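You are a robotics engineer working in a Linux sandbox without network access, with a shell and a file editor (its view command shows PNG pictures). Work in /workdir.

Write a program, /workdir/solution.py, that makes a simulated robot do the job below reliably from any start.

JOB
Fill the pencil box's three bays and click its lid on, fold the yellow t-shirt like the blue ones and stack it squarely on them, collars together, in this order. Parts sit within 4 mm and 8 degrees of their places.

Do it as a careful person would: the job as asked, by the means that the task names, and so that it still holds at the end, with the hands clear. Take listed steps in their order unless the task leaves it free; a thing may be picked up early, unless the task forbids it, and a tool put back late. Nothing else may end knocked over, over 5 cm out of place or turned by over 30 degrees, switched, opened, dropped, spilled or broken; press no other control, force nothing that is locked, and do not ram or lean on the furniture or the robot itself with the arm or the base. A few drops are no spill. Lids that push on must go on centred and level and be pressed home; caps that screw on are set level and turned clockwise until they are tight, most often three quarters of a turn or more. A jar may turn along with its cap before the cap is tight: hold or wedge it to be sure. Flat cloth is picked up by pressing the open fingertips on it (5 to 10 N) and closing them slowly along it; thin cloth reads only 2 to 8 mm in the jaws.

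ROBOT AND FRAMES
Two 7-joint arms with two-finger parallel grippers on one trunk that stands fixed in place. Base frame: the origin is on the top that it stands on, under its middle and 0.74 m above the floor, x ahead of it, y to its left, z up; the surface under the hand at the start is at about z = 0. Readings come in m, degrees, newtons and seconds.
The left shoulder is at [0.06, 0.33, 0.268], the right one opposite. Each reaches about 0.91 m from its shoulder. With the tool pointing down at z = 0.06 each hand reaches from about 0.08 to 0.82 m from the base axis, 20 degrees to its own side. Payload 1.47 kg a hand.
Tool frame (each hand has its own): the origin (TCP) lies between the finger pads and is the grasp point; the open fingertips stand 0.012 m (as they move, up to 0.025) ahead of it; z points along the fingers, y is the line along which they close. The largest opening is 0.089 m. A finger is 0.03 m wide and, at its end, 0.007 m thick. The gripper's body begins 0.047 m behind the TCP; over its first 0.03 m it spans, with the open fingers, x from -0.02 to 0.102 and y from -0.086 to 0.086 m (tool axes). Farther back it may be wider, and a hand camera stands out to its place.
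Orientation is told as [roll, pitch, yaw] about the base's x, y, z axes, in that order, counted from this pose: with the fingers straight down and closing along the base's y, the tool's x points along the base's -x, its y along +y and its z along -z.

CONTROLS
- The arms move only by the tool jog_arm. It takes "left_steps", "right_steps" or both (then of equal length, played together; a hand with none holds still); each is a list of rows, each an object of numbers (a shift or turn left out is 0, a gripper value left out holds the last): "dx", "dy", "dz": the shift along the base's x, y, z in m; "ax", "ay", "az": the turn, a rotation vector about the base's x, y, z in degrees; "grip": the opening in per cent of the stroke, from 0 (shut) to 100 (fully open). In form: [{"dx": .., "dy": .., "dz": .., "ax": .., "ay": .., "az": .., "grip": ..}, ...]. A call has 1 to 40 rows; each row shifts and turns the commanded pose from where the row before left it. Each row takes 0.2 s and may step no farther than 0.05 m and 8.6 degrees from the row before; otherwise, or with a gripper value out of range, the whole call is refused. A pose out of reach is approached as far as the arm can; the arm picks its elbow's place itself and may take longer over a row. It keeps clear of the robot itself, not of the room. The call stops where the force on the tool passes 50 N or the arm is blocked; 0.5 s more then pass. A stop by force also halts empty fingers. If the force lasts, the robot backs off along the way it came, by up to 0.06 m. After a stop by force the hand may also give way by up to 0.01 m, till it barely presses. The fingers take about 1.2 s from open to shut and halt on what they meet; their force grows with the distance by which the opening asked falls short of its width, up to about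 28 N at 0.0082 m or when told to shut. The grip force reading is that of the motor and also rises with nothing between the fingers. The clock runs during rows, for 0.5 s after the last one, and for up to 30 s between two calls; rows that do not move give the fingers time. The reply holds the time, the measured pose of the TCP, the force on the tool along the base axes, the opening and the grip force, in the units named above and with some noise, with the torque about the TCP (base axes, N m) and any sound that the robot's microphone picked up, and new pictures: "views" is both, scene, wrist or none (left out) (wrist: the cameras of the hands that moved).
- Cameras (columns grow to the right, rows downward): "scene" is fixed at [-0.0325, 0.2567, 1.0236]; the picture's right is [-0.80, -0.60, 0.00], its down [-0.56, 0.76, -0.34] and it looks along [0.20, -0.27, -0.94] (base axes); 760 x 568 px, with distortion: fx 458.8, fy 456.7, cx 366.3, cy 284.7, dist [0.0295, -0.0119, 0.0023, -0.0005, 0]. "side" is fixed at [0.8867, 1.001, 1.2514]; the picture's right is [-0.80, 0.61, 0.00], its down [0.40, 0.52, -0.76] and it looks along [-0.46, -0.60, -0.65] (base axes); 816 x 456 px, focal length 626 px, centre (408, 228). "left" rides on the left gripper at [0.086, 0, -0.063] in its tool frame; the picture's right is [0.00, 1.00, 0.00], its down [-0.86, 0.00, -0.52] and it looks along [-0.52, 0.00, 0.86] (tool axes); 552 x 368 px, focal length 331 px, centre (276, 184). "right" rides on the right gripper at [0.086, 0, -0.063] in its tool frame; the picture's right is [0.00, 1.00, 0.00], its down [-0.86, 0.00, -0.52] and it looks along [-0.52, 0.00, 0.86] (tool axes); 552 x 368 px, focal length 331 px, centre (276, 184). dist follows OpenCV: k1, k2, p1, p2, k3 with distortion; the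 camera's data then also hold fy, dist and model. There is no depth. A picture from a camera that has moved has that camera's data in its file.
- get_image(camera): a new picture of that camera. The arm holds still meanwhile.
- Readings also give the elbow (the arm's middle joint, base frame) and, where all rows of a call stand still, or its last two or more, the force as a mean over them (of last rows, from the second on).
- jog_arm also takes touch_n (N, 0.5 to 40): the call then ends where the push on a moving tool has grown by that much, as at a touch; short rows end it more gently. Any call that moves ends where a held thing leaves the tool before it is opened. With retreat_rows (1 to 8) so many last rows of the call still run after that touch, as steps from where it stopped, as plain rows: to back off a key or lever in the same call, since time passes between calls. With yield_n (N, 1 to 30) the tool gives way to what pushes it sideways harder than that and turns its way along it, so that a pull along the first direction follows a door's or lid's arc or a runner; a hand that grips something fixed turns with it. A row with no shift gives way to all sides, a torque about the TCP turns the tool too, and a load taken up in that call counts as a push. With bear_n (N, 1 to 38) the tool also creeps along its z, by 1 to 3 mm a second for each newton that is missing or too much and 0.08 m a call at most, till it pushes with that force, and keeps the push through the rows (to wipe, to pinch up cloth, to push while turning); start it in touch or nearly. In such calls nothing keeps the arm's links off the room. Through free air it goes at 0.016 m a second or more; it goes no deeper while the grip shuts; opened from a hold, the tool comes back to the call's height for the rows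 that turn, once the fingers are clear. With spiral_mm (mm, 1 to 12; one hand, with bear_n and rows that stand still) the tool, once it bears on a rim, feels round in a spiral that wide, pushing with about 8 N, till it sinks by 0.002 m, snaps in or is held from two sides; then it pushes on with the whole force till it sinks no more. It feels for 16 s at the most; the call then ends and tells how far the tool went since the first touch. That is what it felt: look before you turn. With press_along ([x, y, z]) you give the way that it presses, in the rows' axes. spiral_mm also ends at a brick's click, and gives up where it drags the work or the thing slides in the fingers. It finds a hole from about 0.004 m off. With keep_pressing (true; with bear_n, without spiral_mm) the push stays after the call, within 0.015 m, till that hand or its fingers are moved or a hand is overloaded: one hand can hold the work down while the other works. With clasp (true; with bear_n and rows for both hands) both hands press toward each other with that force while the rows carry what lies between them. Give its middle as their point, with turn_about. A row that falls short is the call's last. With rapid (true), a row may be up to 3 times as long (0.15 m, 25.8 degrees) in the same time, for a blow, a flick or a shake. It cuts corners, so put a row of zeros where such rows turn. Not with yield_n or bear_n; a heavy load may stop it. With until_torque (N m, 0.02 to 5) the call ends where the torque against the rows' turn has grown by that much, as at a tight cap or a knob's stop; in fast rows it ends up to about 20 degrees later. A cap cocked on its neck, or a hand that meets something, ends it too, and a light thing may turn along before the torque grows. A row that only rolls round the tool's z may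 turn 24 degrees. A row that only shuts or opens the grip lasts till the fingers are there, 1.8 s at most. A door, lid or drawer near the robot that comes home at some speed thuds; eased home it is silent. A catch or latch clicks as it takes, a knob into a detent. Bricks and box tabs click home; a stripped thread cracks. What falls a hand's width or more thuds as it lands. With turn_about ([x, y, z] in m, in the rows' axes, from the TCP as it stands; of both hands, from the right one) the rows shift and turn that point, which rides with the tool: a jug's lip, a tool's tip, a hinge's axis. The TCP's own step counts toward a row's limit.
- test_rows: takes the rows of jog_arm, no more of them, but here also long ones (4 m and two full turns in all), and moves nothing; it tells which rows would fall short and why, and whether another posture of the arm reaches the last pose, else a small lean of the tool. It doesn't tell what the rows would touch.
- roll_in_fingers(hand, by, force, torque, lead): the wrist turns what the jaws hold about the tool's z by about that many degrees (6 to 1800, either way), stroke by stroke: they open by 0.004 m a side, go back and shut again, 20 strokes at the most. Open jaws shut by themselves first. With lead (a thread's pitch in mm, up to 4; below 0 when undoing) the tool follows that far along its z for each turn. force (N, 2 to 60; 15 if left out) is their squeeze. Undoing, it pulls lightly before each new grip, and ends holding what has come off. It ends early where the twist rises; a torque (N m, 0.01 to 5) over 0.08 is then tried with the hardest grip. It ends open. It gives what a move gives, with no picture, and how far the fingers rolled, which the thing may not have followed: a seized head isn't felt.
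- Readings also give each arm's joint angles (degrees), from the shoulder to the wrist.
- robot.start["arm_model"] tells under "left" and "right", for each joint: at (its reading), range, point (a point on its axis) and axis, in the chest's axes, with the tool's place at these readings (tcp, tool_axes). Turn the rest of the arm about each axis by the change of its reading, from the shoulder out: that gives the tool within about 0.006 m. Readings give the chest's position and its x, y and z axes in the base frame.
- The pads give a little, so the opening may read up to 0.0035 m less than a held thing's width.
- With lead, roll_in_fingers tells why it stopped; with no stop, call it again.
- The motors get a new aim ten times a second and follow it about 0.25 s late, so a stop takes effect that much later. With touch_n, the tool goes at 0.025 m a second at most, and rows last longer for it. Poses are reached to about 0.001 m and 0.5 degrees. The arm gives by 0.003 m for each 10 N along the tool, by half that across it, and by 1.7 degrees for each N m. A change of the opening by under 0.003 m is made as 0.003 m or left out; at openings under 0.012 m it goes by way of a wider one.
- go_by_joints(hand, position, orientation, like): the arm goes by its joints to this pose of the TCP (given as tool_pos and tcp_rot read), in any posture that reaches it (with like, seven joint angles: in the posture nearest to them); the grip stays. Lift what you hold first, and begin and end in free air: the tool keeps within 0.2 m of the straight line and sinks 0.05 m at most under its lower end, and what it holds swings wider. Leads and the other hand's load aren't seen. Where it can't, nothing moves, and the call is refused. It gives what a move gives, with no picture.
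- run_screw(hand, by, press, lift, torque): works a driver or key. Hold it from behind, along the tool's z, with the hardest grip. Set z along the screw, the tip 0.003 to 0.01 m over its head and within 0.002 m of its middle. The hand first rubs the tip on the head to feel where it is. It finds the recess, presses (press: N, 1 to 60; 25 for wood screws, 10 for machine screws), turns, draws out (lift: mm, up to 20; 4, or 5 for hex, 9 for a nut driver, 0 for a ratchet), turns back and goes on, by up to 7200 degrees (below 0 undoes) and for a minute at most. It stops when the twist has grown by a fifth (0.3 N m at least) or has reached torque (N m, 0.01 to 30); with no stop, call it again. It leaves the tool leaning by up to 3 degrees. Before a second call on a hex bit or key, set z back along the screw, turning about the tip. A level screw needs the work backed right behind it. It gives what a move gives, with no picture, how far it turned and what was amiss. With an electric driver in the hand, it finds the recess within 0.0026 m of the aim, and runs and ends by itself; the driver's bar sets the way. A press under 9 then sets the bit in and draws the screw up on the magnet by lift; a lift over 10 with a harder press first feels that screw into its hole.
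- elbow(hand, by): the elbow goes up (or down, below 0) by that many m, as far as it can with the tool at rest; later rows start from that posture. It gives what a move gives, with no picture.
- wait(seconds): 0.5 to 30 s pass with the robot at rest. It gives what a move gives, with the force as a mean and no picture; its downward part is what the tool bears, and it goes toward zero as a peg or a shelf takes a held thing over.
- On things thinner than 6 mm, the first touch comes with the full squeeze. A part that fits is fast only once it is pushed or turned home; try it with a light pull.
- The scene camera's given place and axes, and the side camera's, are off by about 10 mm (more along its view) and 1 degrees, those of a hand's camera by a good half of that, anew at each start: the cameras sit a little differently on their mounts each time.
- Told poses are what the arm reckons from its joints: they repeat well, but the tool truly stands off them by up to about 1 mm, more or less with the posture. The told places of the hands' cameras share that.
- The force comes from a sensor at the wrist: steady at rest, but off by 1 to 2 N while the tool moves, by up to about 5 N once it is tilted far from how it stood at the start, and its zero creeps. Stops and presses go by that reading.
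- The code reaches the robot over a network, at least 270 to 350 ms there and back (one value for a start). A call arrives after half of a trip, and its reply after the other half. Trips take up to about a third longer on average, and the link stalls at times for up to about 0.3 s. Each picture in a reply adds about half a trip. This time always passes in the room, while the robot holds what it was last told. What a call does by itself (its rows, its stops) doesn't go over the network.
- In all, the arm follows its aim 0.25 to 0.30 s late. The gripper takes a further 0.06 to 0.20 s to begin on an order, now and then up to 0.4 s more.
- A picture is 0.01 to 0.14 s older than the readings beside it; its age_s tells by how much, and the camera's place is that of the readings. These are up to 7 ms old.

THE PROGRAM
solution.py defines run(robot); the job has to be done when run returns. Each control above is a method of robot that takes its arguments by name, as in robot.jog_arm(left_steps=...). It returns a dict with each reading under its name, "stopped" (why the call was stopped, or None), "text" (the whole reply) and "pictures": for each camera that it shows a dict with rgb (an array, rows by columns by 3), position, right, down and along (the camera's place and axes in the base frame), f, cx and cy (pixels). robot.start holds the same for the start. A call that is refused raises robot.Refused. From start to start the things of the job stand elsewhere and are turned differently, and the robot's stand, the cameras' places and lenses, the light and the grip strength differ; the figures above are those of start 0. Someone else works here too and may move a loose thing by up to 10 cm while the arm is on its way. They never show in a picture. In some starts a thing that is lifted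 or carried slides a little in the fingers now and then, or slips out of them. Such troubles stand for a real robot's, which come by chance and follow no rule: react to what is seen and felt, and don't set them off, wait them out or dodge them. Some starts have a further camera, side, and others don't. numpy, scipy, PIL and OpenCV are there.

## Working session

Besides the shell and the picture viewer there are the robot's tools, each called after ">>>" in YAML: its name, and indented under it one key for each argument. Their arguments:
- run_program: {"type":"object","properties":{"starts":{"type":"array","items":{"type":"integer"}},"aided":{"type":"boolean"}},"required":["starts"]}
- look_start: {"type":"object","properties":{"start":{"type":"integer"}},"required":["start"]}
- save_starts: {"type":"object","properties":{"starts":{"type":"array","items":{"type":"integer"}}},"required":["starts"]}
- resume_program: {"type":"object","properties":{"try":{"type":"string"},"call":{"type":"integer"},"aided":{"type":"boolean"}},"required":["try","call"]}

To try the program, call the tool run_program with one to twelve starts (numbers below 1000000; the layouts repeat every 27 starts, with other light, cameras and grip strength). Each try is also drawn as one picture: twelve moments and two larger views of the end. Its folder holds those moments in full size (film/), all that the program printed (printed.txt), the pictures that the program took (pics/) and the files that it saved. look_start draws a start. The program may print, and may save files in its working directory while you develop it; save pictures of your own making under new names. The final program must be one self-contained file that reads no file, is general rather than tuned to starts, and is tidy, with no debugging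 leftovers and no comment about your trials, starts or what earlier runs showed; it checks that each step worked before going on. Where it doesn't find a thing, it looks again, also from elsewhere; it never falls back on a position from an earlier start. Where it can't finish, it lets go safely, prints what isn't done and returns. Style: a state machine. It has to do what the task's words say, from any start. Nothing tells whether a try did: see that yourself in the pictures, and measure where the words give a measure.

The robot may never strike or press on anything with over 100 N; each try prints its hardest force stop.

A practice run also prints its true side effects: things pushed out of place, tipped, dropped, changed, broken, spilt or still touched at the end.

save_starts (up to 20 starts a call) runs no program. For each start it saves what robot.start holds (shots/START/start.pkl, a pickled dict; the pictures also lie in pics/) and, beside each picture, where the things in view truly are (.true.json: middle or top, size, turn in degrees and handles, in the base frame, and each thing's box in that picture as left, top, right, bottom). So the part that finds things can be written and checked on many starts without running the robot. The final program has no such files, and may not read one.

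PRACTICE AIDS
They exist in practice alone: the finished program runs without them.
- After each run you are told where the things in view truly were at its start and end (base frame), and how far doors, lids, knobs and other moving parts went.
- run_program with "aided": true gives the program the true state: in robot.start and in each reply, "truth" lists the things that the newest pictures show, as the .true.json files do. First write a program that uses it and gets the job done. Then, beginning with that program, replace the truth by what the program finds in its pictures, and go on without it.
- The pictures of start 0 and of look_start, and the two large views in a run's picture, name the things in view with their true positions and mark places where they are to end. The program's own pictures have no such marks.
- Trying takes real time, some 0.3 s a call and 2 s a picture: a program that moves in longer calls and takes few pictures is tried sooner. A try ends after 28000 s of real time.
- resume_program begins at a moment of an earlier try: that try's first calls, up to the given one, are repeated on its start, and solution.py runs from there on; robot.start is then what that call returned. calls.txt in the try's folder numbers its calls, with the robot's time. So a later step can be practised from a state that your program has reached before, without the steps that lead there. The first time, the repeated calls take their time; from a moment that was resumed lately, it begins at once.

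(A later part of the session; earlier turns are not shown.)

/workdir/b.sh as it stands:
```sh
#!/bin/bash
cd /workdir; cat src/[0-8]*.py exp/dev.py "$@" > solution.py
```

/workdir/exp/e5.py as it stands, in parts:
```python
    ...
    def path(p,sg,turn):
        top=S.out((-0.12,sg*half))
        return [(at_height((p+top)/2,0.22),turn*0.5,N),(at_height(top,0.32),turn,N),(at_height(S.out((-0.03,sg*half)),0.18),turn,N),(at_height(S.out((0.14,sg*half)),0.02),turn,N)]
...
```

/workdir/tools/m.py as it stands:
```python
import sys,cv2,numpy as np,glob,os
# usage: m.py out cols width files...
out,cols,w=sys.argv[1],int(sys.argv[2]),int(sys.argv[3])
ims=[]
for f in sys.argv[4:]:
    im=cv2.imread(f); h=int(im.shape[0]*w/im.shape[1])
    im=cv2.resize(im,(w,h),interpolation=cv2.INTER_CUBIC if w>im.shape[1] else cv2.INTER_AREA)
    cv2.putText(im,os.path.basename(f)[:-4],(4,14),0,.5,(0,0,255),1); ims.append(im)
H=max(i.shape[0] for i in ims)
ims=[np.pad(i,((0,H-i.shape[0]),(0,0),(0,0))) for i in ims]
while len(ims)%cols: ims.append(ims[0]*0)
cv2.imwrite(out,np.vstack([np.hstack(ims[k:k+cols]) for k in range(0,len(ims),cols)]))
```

View /workdir/view/a.png

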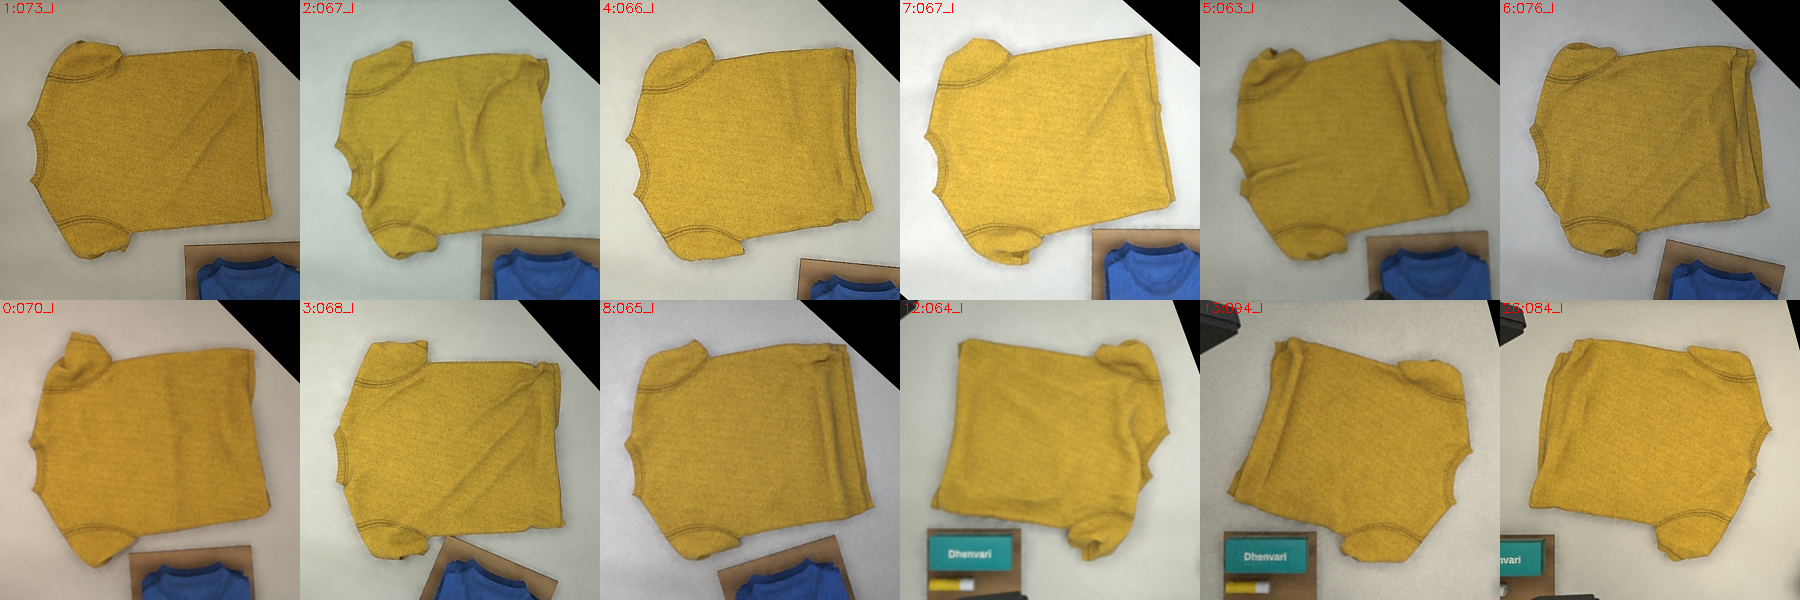

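View /workdir/view/b.png

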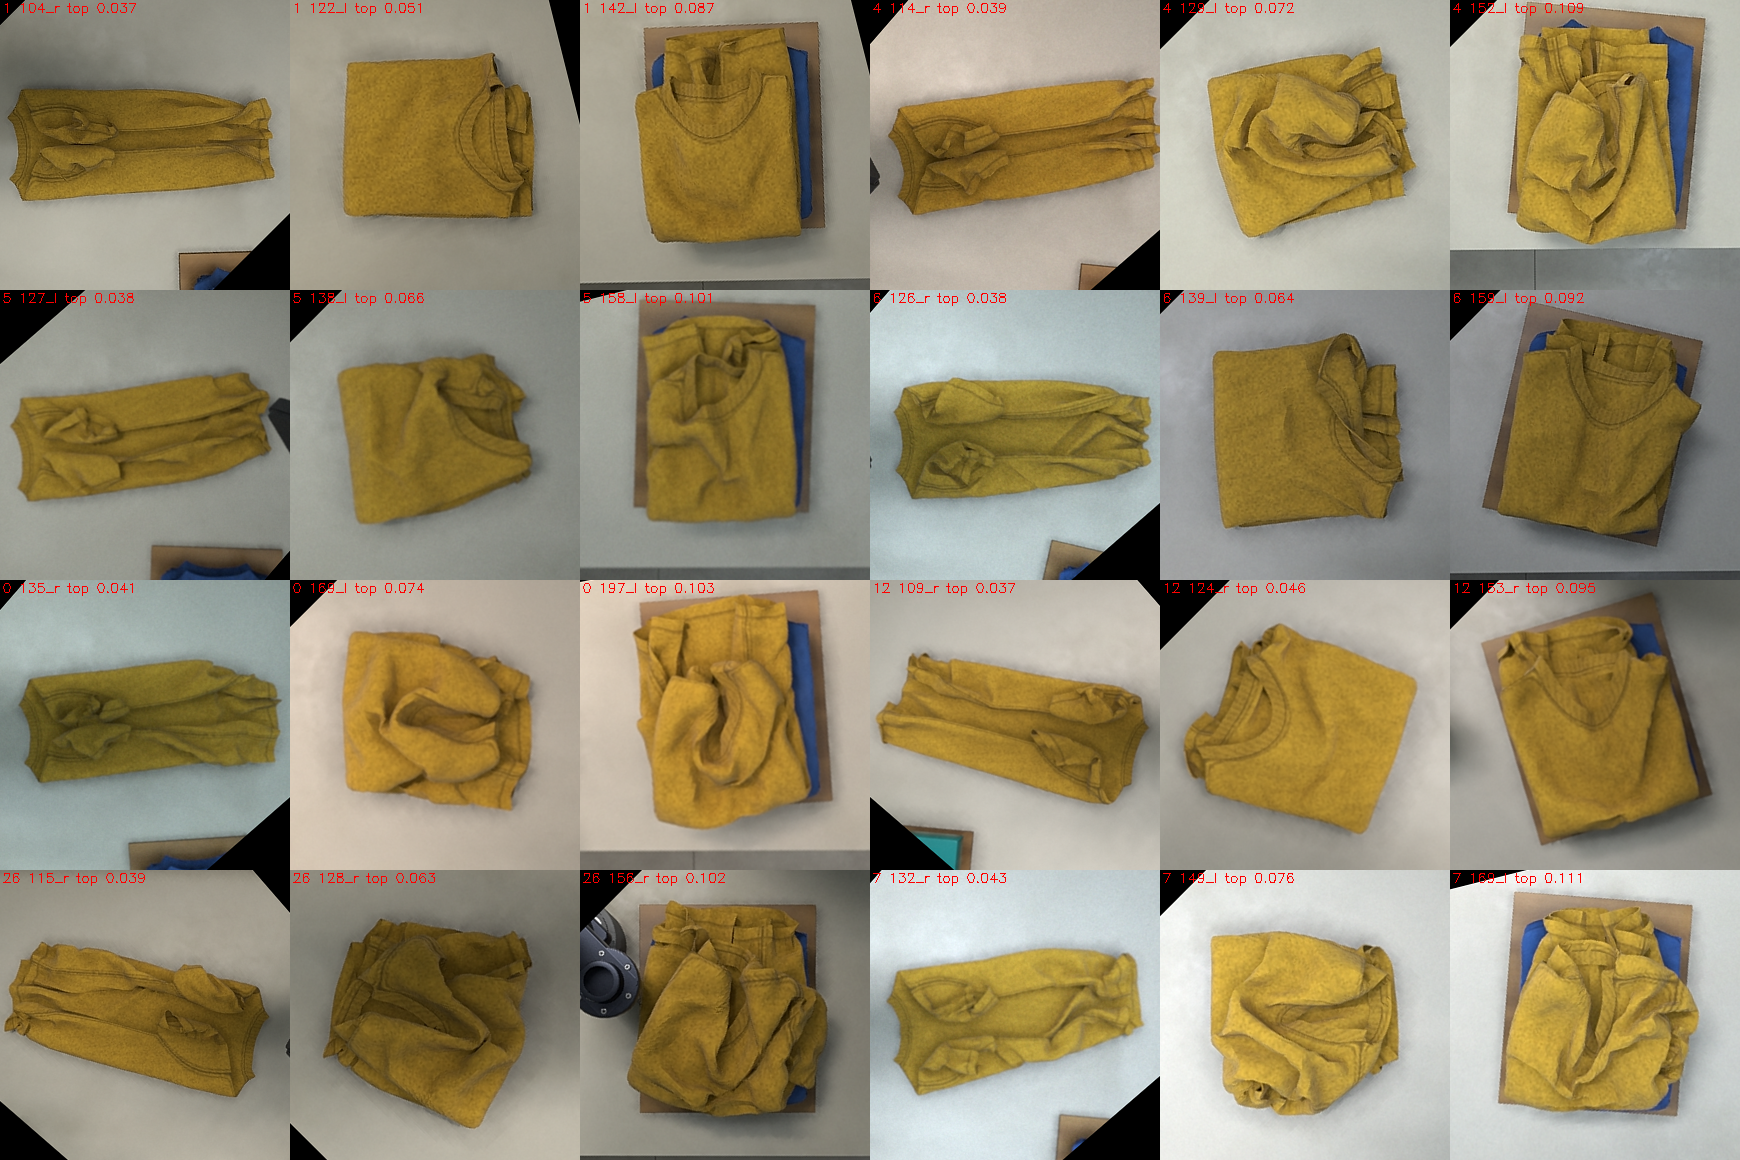

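```bash
cd /workdir && rm -f view/a.png; cat > tools/mid.py <<'E'
import sys,glob,os
# mid.py run start idx... : files of the carry-end pictures
d=f'/workdir/runs/{sys.argv[1]}_start{sys.argv[2]}/pics'
S=sorted(glob.glob(d+'/*_scene.png'))[1:]
for i in sys.argv[3:]:
    b=S[int(i)][:-10]
    print(*[f if os.path.exists(f) else b+'_scene.png' for f in [b+'_'+c+'.png' for c in os.environ.get('C','left right scene').split()]])
E
python3 tools/m.py view/a.png 4 480 $(C="left right" python3 tools/mid.py 020 8 3 4) $(C="left right" python3 tools/mid.py 020 13 3 4)  $(C="left right" python3 tools/mid.py 020 1 5 6 7 8) $(C="left right" python3 tools/mid.py 020 1 1 2)
```

```text
(no output)
```

View /workdir/view/a.png

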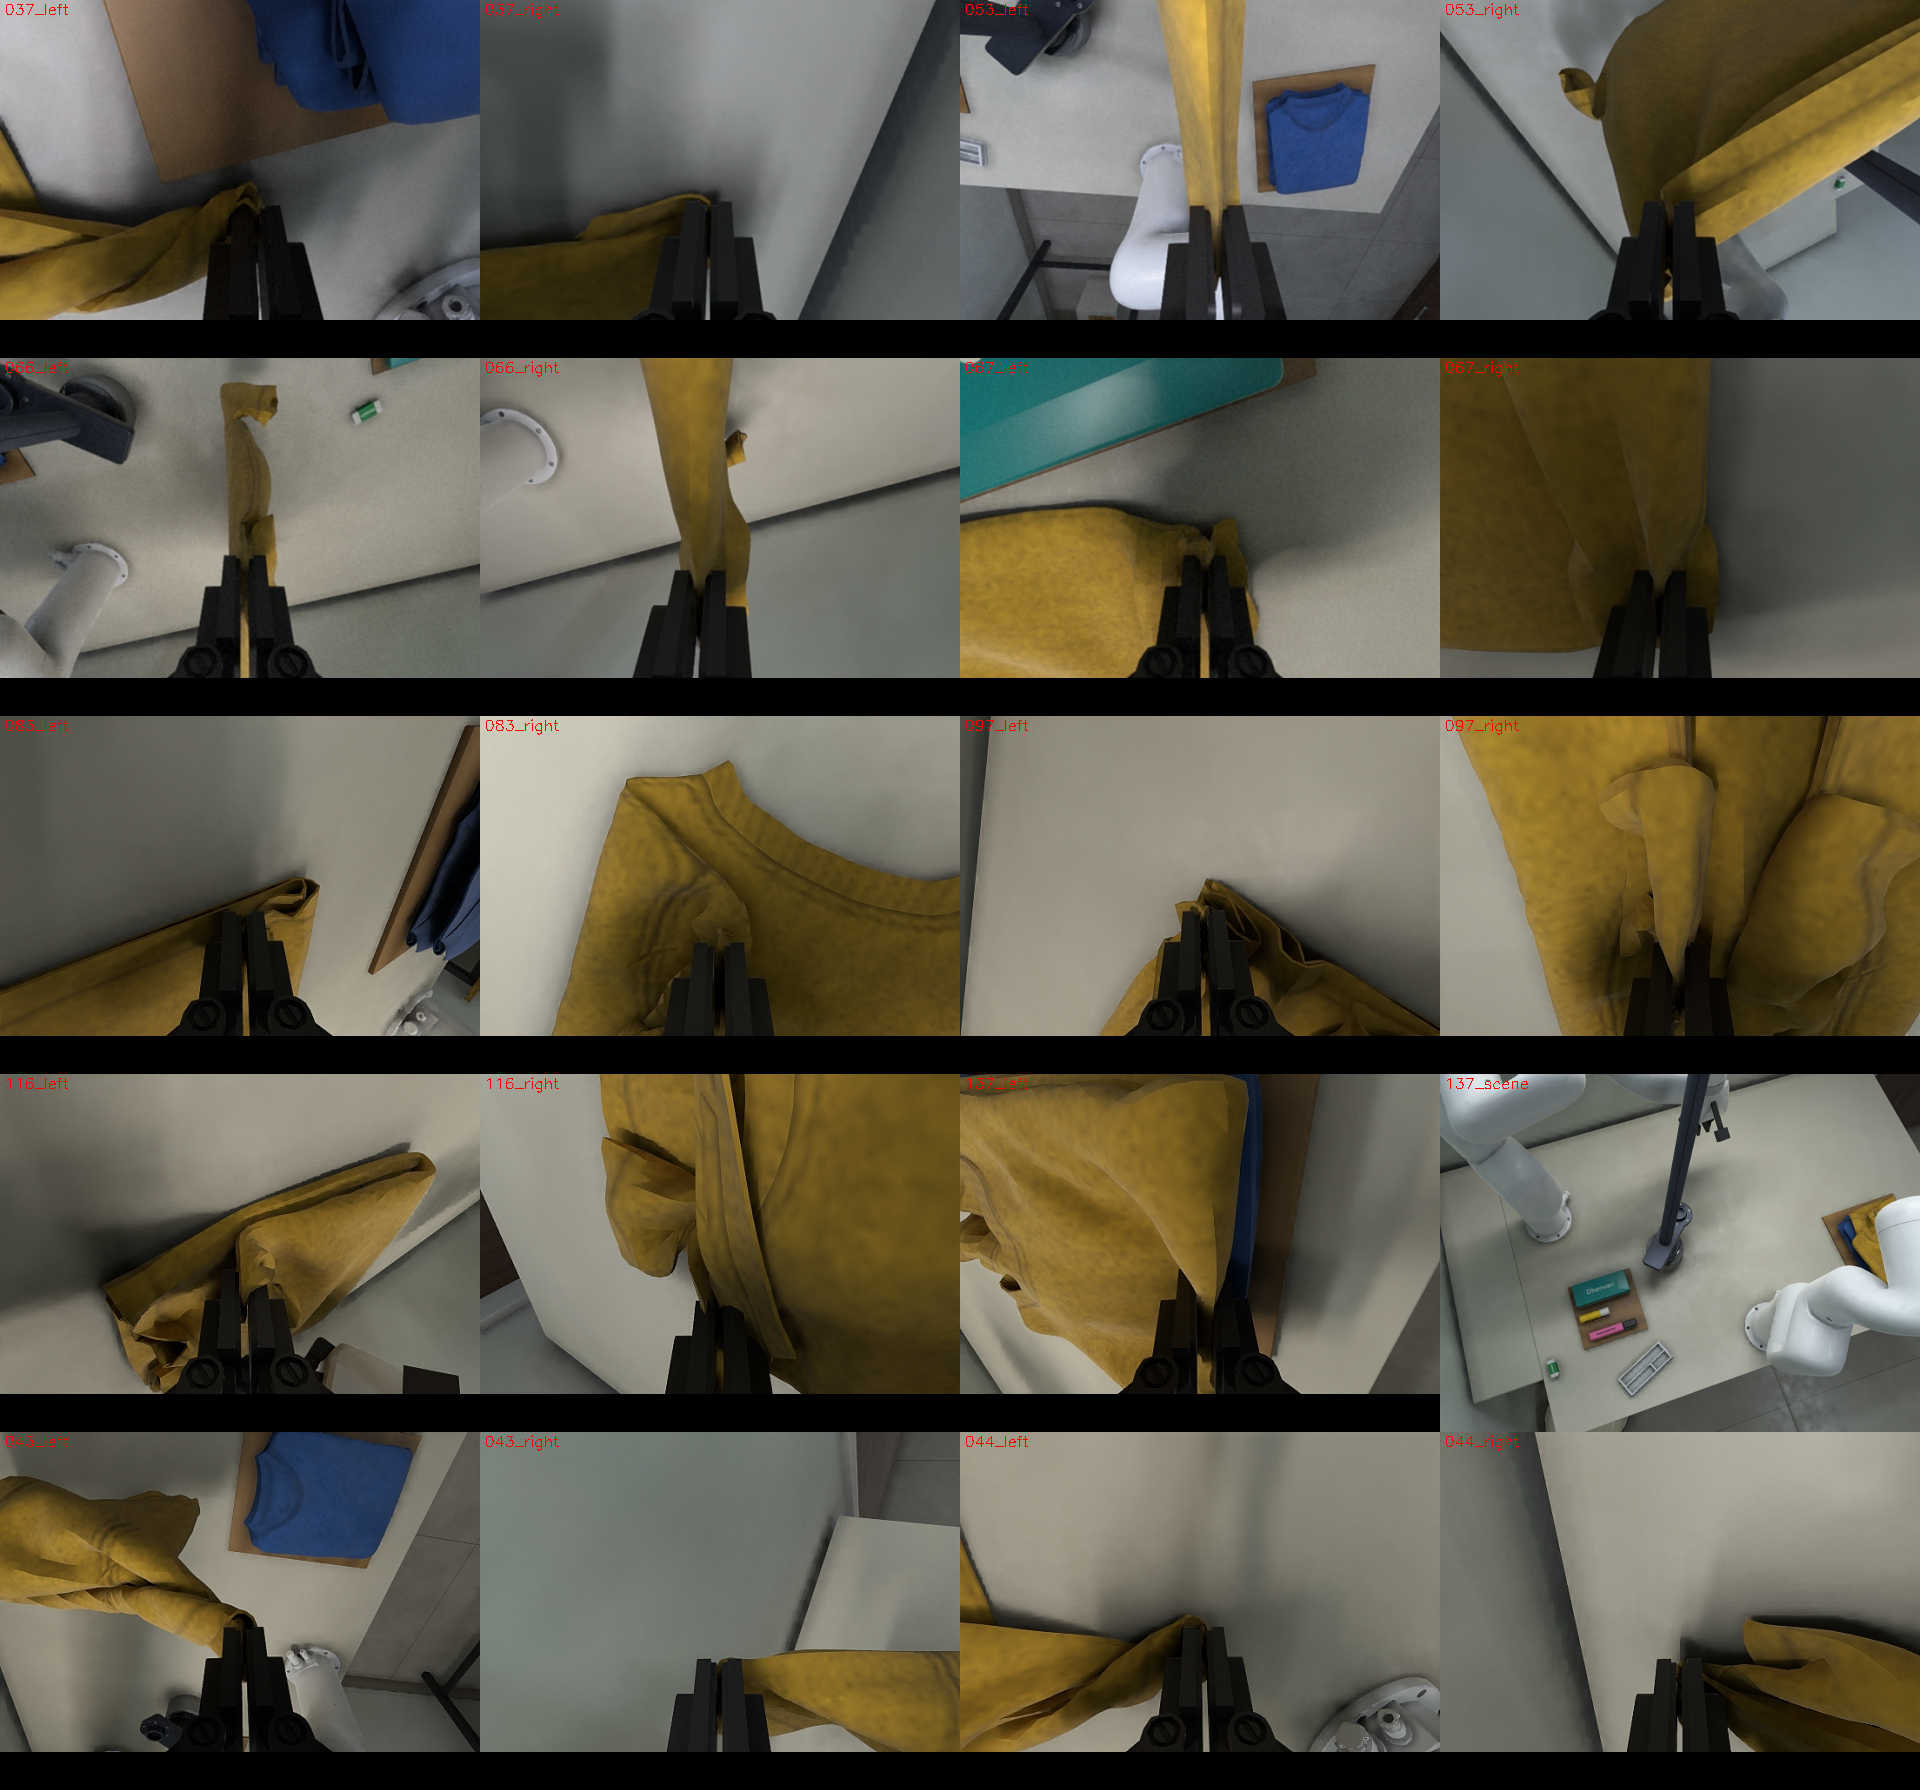

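```bash
cd /workdir && for s in 1 2 0 12 13 26; do tail -4 runs/020_start$s/log.txt | grep -o 'real [0-9.]* ([0-9]*)'; done; grep -v "shirt {" runs/020_start1/log.txt | awk '/^  #/{ if ($4>9) print $1,$2,$4,$5,$6; next} {print substr($0,1,100)}' | tr '\n' ';' | fold -w 220
```

```text
real 1.2 (1927)
real 1.2 (2508)
real 1.1 (2443)
real 1.2 (2333)
real 1.2 (2403)
real 1.2 (2344)
PILE (-0.2648, 0.5242, -134.2 deg) [([-0.278, 0.524, 0.037], 137.0), ([-0.282, 0.513, 0.016], 135.0);PLANS [('l', 0.7, [12, 0, 0])];#9 go_by_joints refused: it found;#11 go_by_joints refused: it found;#17 jog_arm 18.1 (6
8) t=36.5;#18 jog_arm 97.2 (165) t=39.5;#19 jog_arm 113.4 (278) t=43.0;#20 jog_arm 41.8 (320) t=45.2;#21 jog_arm 22.6 (343) t=46.9;PLANS [('r', 6.2, [0, 18, 62, 47, 34, 33, 33]), ('l', 0.3, [0, 0, 0, 0, 0, 17, 17])];#25 
go_by_joints 10.0 (370) t=61.2;#31 jog_arm 13.5 (401) t=76.4;#32 jog_arm 57.0 (458) t=79.1;#33 jog_arm 89.7 (548) t=83.5;#34 jog_arm 82.1 (630) t=88.2;#35 jog_arm 27.1 (657) t=90.1;#36 jog_arm 15.2 (672) t=91.8;COLLAR [a
rray([0.307, 0.045]), array([ 0.319, -0.07 ])] area 0.10595475 cuffs [array([0.262, 0.253]);FLAP 0 0.38 [0.024 0.018] -5.6752728026157575 fold 0.31724474383409873;PLANS [('l', 0.1, [0, 0, 0, 0, 0, 0, 0, 0, 0]), ('r', 9.1
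, [36, 17, 0, 0, 0, 17, 32, 32, 46])];#49 jog_arm 23.7 (732) t=122.3;#50 jog_arm 47.2 (779) t=127.0;#51 jog_arm 51.0 (830) t=131.9;#52 jog_arm 19.1 (849) t=133.9;#53 jog_arm 18.5 (868) t=135.9;COLLAR [array([0.44 , 0.055
]), array([ 0.437, -0.05 ])] area 0.14352075 cuffs [array([0.353, 0.207]);FLAP 0 0.42 [-0.022  0.007] -4.1928152614394625 fold 0.4221107761092928;SIDE [array([0.013, 0.13 ]), array([0.347, 0.184])];PLANS [('l', 0.3, [0, 
9, 22, 36, 32, 28]), ('r', 3.8, [12, 9, 16, 17, 17, 17])];#64 jog_arm 25.6 (930) t=163.0;#65 jog_arm 59.5 (990) t=165.7;#66 jog_arm 36.6 (1026) t=167.6;#67 jog_arm 22.0 (1048) t=169.6;SIDE [array([ 0.023, -0.12 ]), array
([ 0.313, -0.174])];PLANS [('l', 1.6, [23, 9, 22, 36, 36, 36]), ('r', 1.5, [0, 9, 16, 19, 0, 0])];#75 jog_arm 14.3 (1092) t=189.5;#76 jog_arm 35.2 (1127) t=191.5;#77 jog_arm 59.6 (1186) t=194.7;#78 jog_arm 40.6 (1227) t=
196.8;#79 jog_arm 24.8 (1252) t=198.8;HALF 0.4253379154237683 [array([0.388, 0.07 ]), array([ 0.383, -0.081])] 0.20766895771188415 [[0.07,;PLANS [('l', 2.4, [36, 36, 29, 48, 39, 39]), ('r', 5.6, [12, 12, 18, 17, 32, 46])
];#92 jog_arm 107.1 (1409) t=236.9;#93 jog_arm 67.5 (1476) t=240.7;#94 jog_arm 39.1 (1515) t=242.6;#95 jog_arm 33.8 (1549) t=245.2;PACKET (-0.4795, 0.2529, 134.0 deg) [0.218 0.182] 0.9588243732541312;LINE [0.064 0.035] 9
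1.74999999999999;PLANS [('l', 0.1, [0, 0])];#102 jog_arm 16.6 (1582) t=258.1;#103 jog_arm 90.0 (1672) t=261.3;#104 jog_arm 24.8 (1697) t=262.8;PACKET (-0.4579, 0.3164, -136.0 deg) [0.219 0.186] 0.9586406362660016;LINE [0
.003 0.007] 1.749999999999993;PLANS [('l', 0.2, [0, 17, 28, 28, 28, 28])];#110 jog_arm 13.1 (1723) t=274.1;#111 jog_arm 55.5 (1778) t=276.4;#112 jog_arm 96.3 (1874) t=280.0;#113 jog_arm 30.6 (1905) t=282.0;#114 jog_arm 1
6.6 (1922) t=283.6;PACKET (-0.2666, 0.5229, -132.8 deg) [0.239 0.179] 0.9406718937665951;ONPILE [ 0.002 -0.   ] 1.5000000000000084;
```

```bash
cd /workdir && ls && wc -l src/*.py exp/*.py tools/* && cat b.sh
```

```text
b.sh
bench.pkl
body.pkl
exp
pics
runs
shots
solution.py
src
start0
tools
view
    100 src/00_head.py
     35 src/05_things.py
    108 src/10_view.py
    486 src/20_arm.py
     54 src/22_look.py
     94 src/25_stroke.py
     62 src/30_room.py
    125 src/32_box.py
     54 src/34_items.py
    271 src/40_desk.py
     84 src/50_shape.py
     46 src/55_folds.py
    193 src/60_laundry.py
     63 exp/c1.py
     45 exp/c2.py
     43 exp/c3.py
     28 exp/c4.py
     32 exp/cb.py
     51 exp/cl.py
     59 exp/dev.py
     21 exp/e1.py
     14 exp/e2.py
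     24 exp/e3.py
     48 exp/e4.py
     85 exp/e5.py
     41 exp/e6.py
     31 exp/e7.py
     29 exp/p1.py
      0 tools/__pycache__
      6 tools/calls.py
     31 tools/cam.py
     20 tools/env.py
      3 tools/lg.sh
     30 tools/looks.py
     12 tools/m.py
      7 tools/mid.py
     41 tools/mock.py
     31 tools/mock2.py
      9 tools/mont.py
     24 tools/nulltest.py
      6 tools/pic.sh
     18 tools/pinch.py
     19 tools/room.py
     21 tools/shots.py
     20 tools/stage.py
     24 tools/summ.py
   2648 totalwc: tools/__pycache__: Is a directory
```

```bash
cd /workdir && cat src/00_head.py src/05_things.py src/10_view.py
```

```text
"""Fill and close the pencil box, then fold the yellow t-shirt and stack it on the blue ones."""
from copy import copy
from functools import cached_property
from itertools import product

import cv2
import numpy as np
from scipy import ndimage, optimize
from scipy.spatial.transform import Rotation

HANDS = ("left", "right")
UP = np.array([0.0, 0.0, 1.0])


class Setback(Exception):
    """A step did not work out; the state machine decides what follows."""


class Refusal(Setback):
    """A move cannot be made, and nothing moved."""


# ---------------------------------------------------------------- geometry

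def unit(v):
    v = np.asarray(v, float)
    return v / max(np.linalg.norm(v), 1e-12)


def heading(angle):
    return np.array([np.cos(angle), np.sin(angle)])


def angle_of(v):
    return float(np.arctan2(v[1], v[0]))


def wrap(angle, period=2 * np.pi):
    return (angle + period / 2) % period - period / 2


def turn2(angle):
    c, s = np.cos(angle), np.sin(angle)
    return np.array([[c, -s], [s, c]])


def turn3(vector):
    return Rotation.from_rotvec(vector).as_matrix()


def at_height(xy, z):
    xy = np.asarray(xy, float)[..., :2]
    return np.concatenate([xy, np.broadcast_to(z, xy.shape[:-1])[..., None]], -1)


def tool_axes(camera_side, lean=(0.0, 0.0)):
    """Fingers down, the camera toward the angle camera_side, the fingertips tipped toward lean (radians)."""
    down = turn3(np.multiply.outer(camera_side, UP)) @ np.diag([1.0, -1.0, -1.0])
    return turn3(np.cross(at_height(lean, 0.0), UP)) @ down


def twist(start, end):
    """The rotation vector from one set of axes to another."""
    return Rotation.from_matrix(end @ np.swapaxes(start, -1, -2)).as_rotvec()


def steps_between(start, end, step, turn_step):
    shift = np.linalg.norm(end[0] - start[0], axis=-1).max()
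    turn = np.linalg.norm(twist(start[1], end[1]), axis=-1).max()
    return int(max(1, np.ceil(shift / step), np.ceil(turn / turn_step)))


def between(start, end, count):
    """Evenly spaced poses after start, up to and including end."""
    turn = twist(start[1], end[1])
    return [(start[0] + (end[0] - start[0]) * f, turn3(turn * f) @ start[1]) for f in np.arange(1, count + 1) / count]


def segment_distance(points, a, b):
    a, b = np.asarray(a, float), np.asarray(b, float)
    f = np.clip((points - a) @ (b - a) / max((b - a) @ (b - a), 1e-12), 0, 1)
    return np.linalg.norm(points - a - f[..., None] * (b - a), axis=-1)


class Place:
    """A position and a heading on the table."""

    def __init__(self, xy, angle):
        self.xy = np.array(xy[:2], float)
        self.angle = float(angle)

    def out(self, local):
        return self.xy + np.asarray(local, float) @ turn2(self.angle).T

    def into(self, points):
        return (np.asarray(points, float)[..., :2] - self.xy) @ turn2(self.angle)

    def __repr__(self):
        return "(%.4f, %.4f, %.1f deg)" % (*self.xy, np.degrees(wrap(self.angle)))



# ---------------------------------------------------------------- the things of the job

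class Item:
    """A rigid thing: its size, the stretch along it that has its colour, the middles of its plain ends, and how it is held."""

    def __init__(self, name, colour, size, band, ends, grip_height):
        self.name, self.colour, self.band, self.ends, self.grip_height = name, colour, band, ends, grip_height
        self.length, self.width, self.height = size
        self.span, self.turn, self.most_lean = self.width, 0.0, np.radians(27)

    def awkward_grips(self):
        """The same item as it may be held in a tight corner: low, with a steep lean, and also by its ends."""
        for span, turn in ((self.width, 0.0), (self.length, np.pi / 2)):
            if span < 0.08:
                twin = copy(self)
                twin.span, twin.turn, twin.most_lean, twin.grip_height = span, turn, np.radians(51), 0.003
                yield twin

    def footprint(self, place):
        return place.out(np.array([(-1, -1), (1, -1), (1, 1), (-1, 1)]) * [self.length / 2, self.width / 2])


ITEMS = [Item("eraser", "green", (0.042, 0.019, 0.016), (-0.012, 0.012), [-0.0165, 0.0165], 0.009),
         Item("glue stick", "glue", (0.075, 0.019, 0.019), (-0.0375, 0.0155), [0.027], 0.0062),
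         Item("highlighter", "pink", (0.122, 0.019, 0.016), (-0.061, 0.0255), [0.044], 0.0098)]
LID = Item("lid", "teal", (0.141, 0.058, 0.026), (-0.0705, 0.0705), [], 0.011)
BOARD_SIZE, BOARD_HEIGHT = 0.17, 0.006

# The pencil box in its own frame: the height of its rims, and each bay as (least x, least y, greatest x, greatest y).
RIM_HEIGHT, FLOOR_HEIGHT = 0.014, 0.003
BOX_HALF = np.array([0.0675, 0.0262])
BAYS = {"highlighter": (-0.0628, 0.0016, 0.0628, 0.0224), "eraser": (0.0184, -0.0224, 0.0628, -0.0016),
        "glue stick": (-0.0628, -0.0224, 0.0143, -0.0016)}


# ---------------------------------------------------------------- pictures

# The hand camera in the tool frame: its place, and its right, down and along axes as columns.
CAMERA_PLACE = np.array([0.087, 0.0, -0.0634])
CAMERA_AXES = np.array([[0.0, -0.855, -0.5187], [1.0, 0.0, 0.0], [0.0, -0.5187, 0.855]])

# Colours after white balance: least hue, greatest hue, least saturation.
COLOURS = {"pink": (300, 350, 0.25), "wood": (17, 35.5, 0.18), "shirt": (35.5, 52, 0.36), "glue": (42, 64, 0.42),
           "green": (110, 166, 0.25), "teal": (166, 206, 0.24), "blue": (210, 234, 0.42)}


def picture_margin(pixels):
    """How far pixels of a hand camera lie inside the picture and away from the open fingers."""
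    across, row = np.abs(pixels[..., 0] - 276), pixels[..., 1]
    fingers = np.maximum(np.maximum(105 - across, 235 - row), across - 175 - (row - 235))
    return np.minimum(np.minimum(276 - across, 184 - np.abs(row - 184)), fingers)


class View:
    """A picture and the camera that took it. mounting corrects the camera's told turn and place."""

    def __init__(self, picture, mounting=np.zeros(6)):
        self.picture, self.rgb = picture, picture["rgb"]
        told = np.array([picture["right"], picture["down"], picture["along"]], float).T
        self.axes = told @ turn3(mounting[:3])
        self.position = np.array(picture["position"]) + told @ mounting[3:]
        self.focal = np.array([picture["f"], picture.get("fy", picture["f"])])
        self.centre = np.array([picture["cx"], picture["cy"]]) - 0.5
        self.lens = np.array(picture.get("dist", np.zeros(5)), float)

    @cached_property
    def balanced(self):
        """The picture scaled so that the table is white."""
        colours = self.rgb[::4, ::4].reshape(-1, 3) + 1.0
        colours = colours[(colours.min(1) > 0.72 * colours.max(1)) & (colours.max(1) < 250)]
        colours = np.vstack([colours, [128, 128, 128]])
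        white = np.median(colours[colours.sum(1) >= np.median(colours.sum(1))], 0)
        return (cv2.GaussianBlur(self.rgb.astype(np.float32), (0, 0), 0.7) / white).astype(np.float32)

    @cached_property
    def gray(self):
        return self.balanced.mean(2)

    def mask(self, colour):
        hue, saturation, value = cv2.split(cv2.cvtColor(self.balanced, cv2.COLOR_RGB2HSV))
        low, high, least = COLOURS[colour]
        return ((hue > low) & (hue < high) & (saturation > least) & (saturation * value > 0.075)).astype(np.float32)

    def project(self, points):
        local = (np.asarray(points, float) - self.position) @ self.axes
        x, y = np.moveaxis(local[..., :2] / np.maximum(local[..., 2:], 1e-3), -1, 0)
        k1, k2, p1, p2, k3 = self.lens
        r2 = np.minimum(x * x + y * y, 1.5)
        gain = 1 + r2 * (k1 + r2 * (k2 + r2 * k3)) + np.clip(2 * (p1 * y + p2 * x), -0.1, 0.1)
        return np.stack([x * gain + p2 * r2, y * gain + p1 * r2], -1) * self.focal + self.centre

    def rays(self, pixels):
        flat = ((np.asarray(pixels, float) - self.centre) / self.focal).reshape(-1, 1, 2)
        flat = cv2.undistortPoints(flat, np.eye(3), self.lens).reshape(np.shape(pixels))
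        return at_height(flat, 1.0) @ self.axes.T

    def on_plane(self, pixels, z=0.0):
        rays = self.rays(pixels)
        return (self.position + rays * (z - self.position[2]) / np.minimum(rays[..., 2:], -1e-3))[..., :2]

    def sample(self, image, points):
        """The image's values at a 2-D array of points in the room; zero outside the picture."""
        pixels = np.clip(self.project(points), -9, 9999).astype(np.float32)
        return cv2.remap(image, pixels[..., 0], pixels[..., 1], cv2.INTER_LINEAR)

    def blobs(self, colour, z, near=None, within=0.0, step=0.002, gap=0.006):
        """Patches of a colour, as table points, biggest first; pieces closer than gap count as one."""
        points = grid_points(Place((0, 0), 0), 1.0, step) if near is None else grid_points(Place(near, 0), within, step)
        mask = self.sample(self.mask(colour), at_height(points, z)) > 0.5
        mask = cv2.morphologyEx(mask.astype(np.uint8), cv2.MORPH_OPEN, disc(0.0012 / step))
        count, labels = cv2.connectedComponents(cv2.dilate(mask, disc(gap / 2 / step)))
        labels *= mask
        sizes = np.bincount(labels.ravel(), minlength=count)[1:]
        return [points[labels == k + 1] for k in np.argsort(-sizes)[:6]]


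def disc(radius):
    return cv2.getStructuringElement(cv2.MORPH_ELLIPSE, (2 * max(int(round(radius)), 1) + 1,) * 2)


def grid_points(place, half, step):
    """A grid of table points round a place: x runs along the columns and y along the rows."""
    x, y = (np.arange(-round(h / step), round(h / step) + 1) * step for h in np.broadcast_to(half, 2))
    return place.out(np.stack(np.meshgrid(x, y), -1))


def extents(points, angle, trim=0.5):
    """The middle and the size of the points' bounds along an angle; trim per cent at each side don't count."""
    low, high = np.percentile(Place((0, 0), angle).into(points), [trim, 100 - trim], axis=0)
    return Place(turn2(angle) @ (low + high) / 2, angle), (high - low) / (1 - trim / 50)


def rectangle(points, trim=0.5):
    """The smallest rectangle round the points: its place, headed along its longer side, and its size."""
    few = points[::1 + len(points) // 4000]
    angles = np.radians(np.arange(0, 90, 3.0))
    for spread in (3, 0):
        best = min(angles, key=lambda a: extents(few, a, trim)[1].prod())
        angles = best + np.radians(np.linspace(-spread, spread, 25))
    size = extents(points, best, trim)[1]
    return extents(points, best + np.pi / 2 * (size[1] > size[0]), trim)
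```

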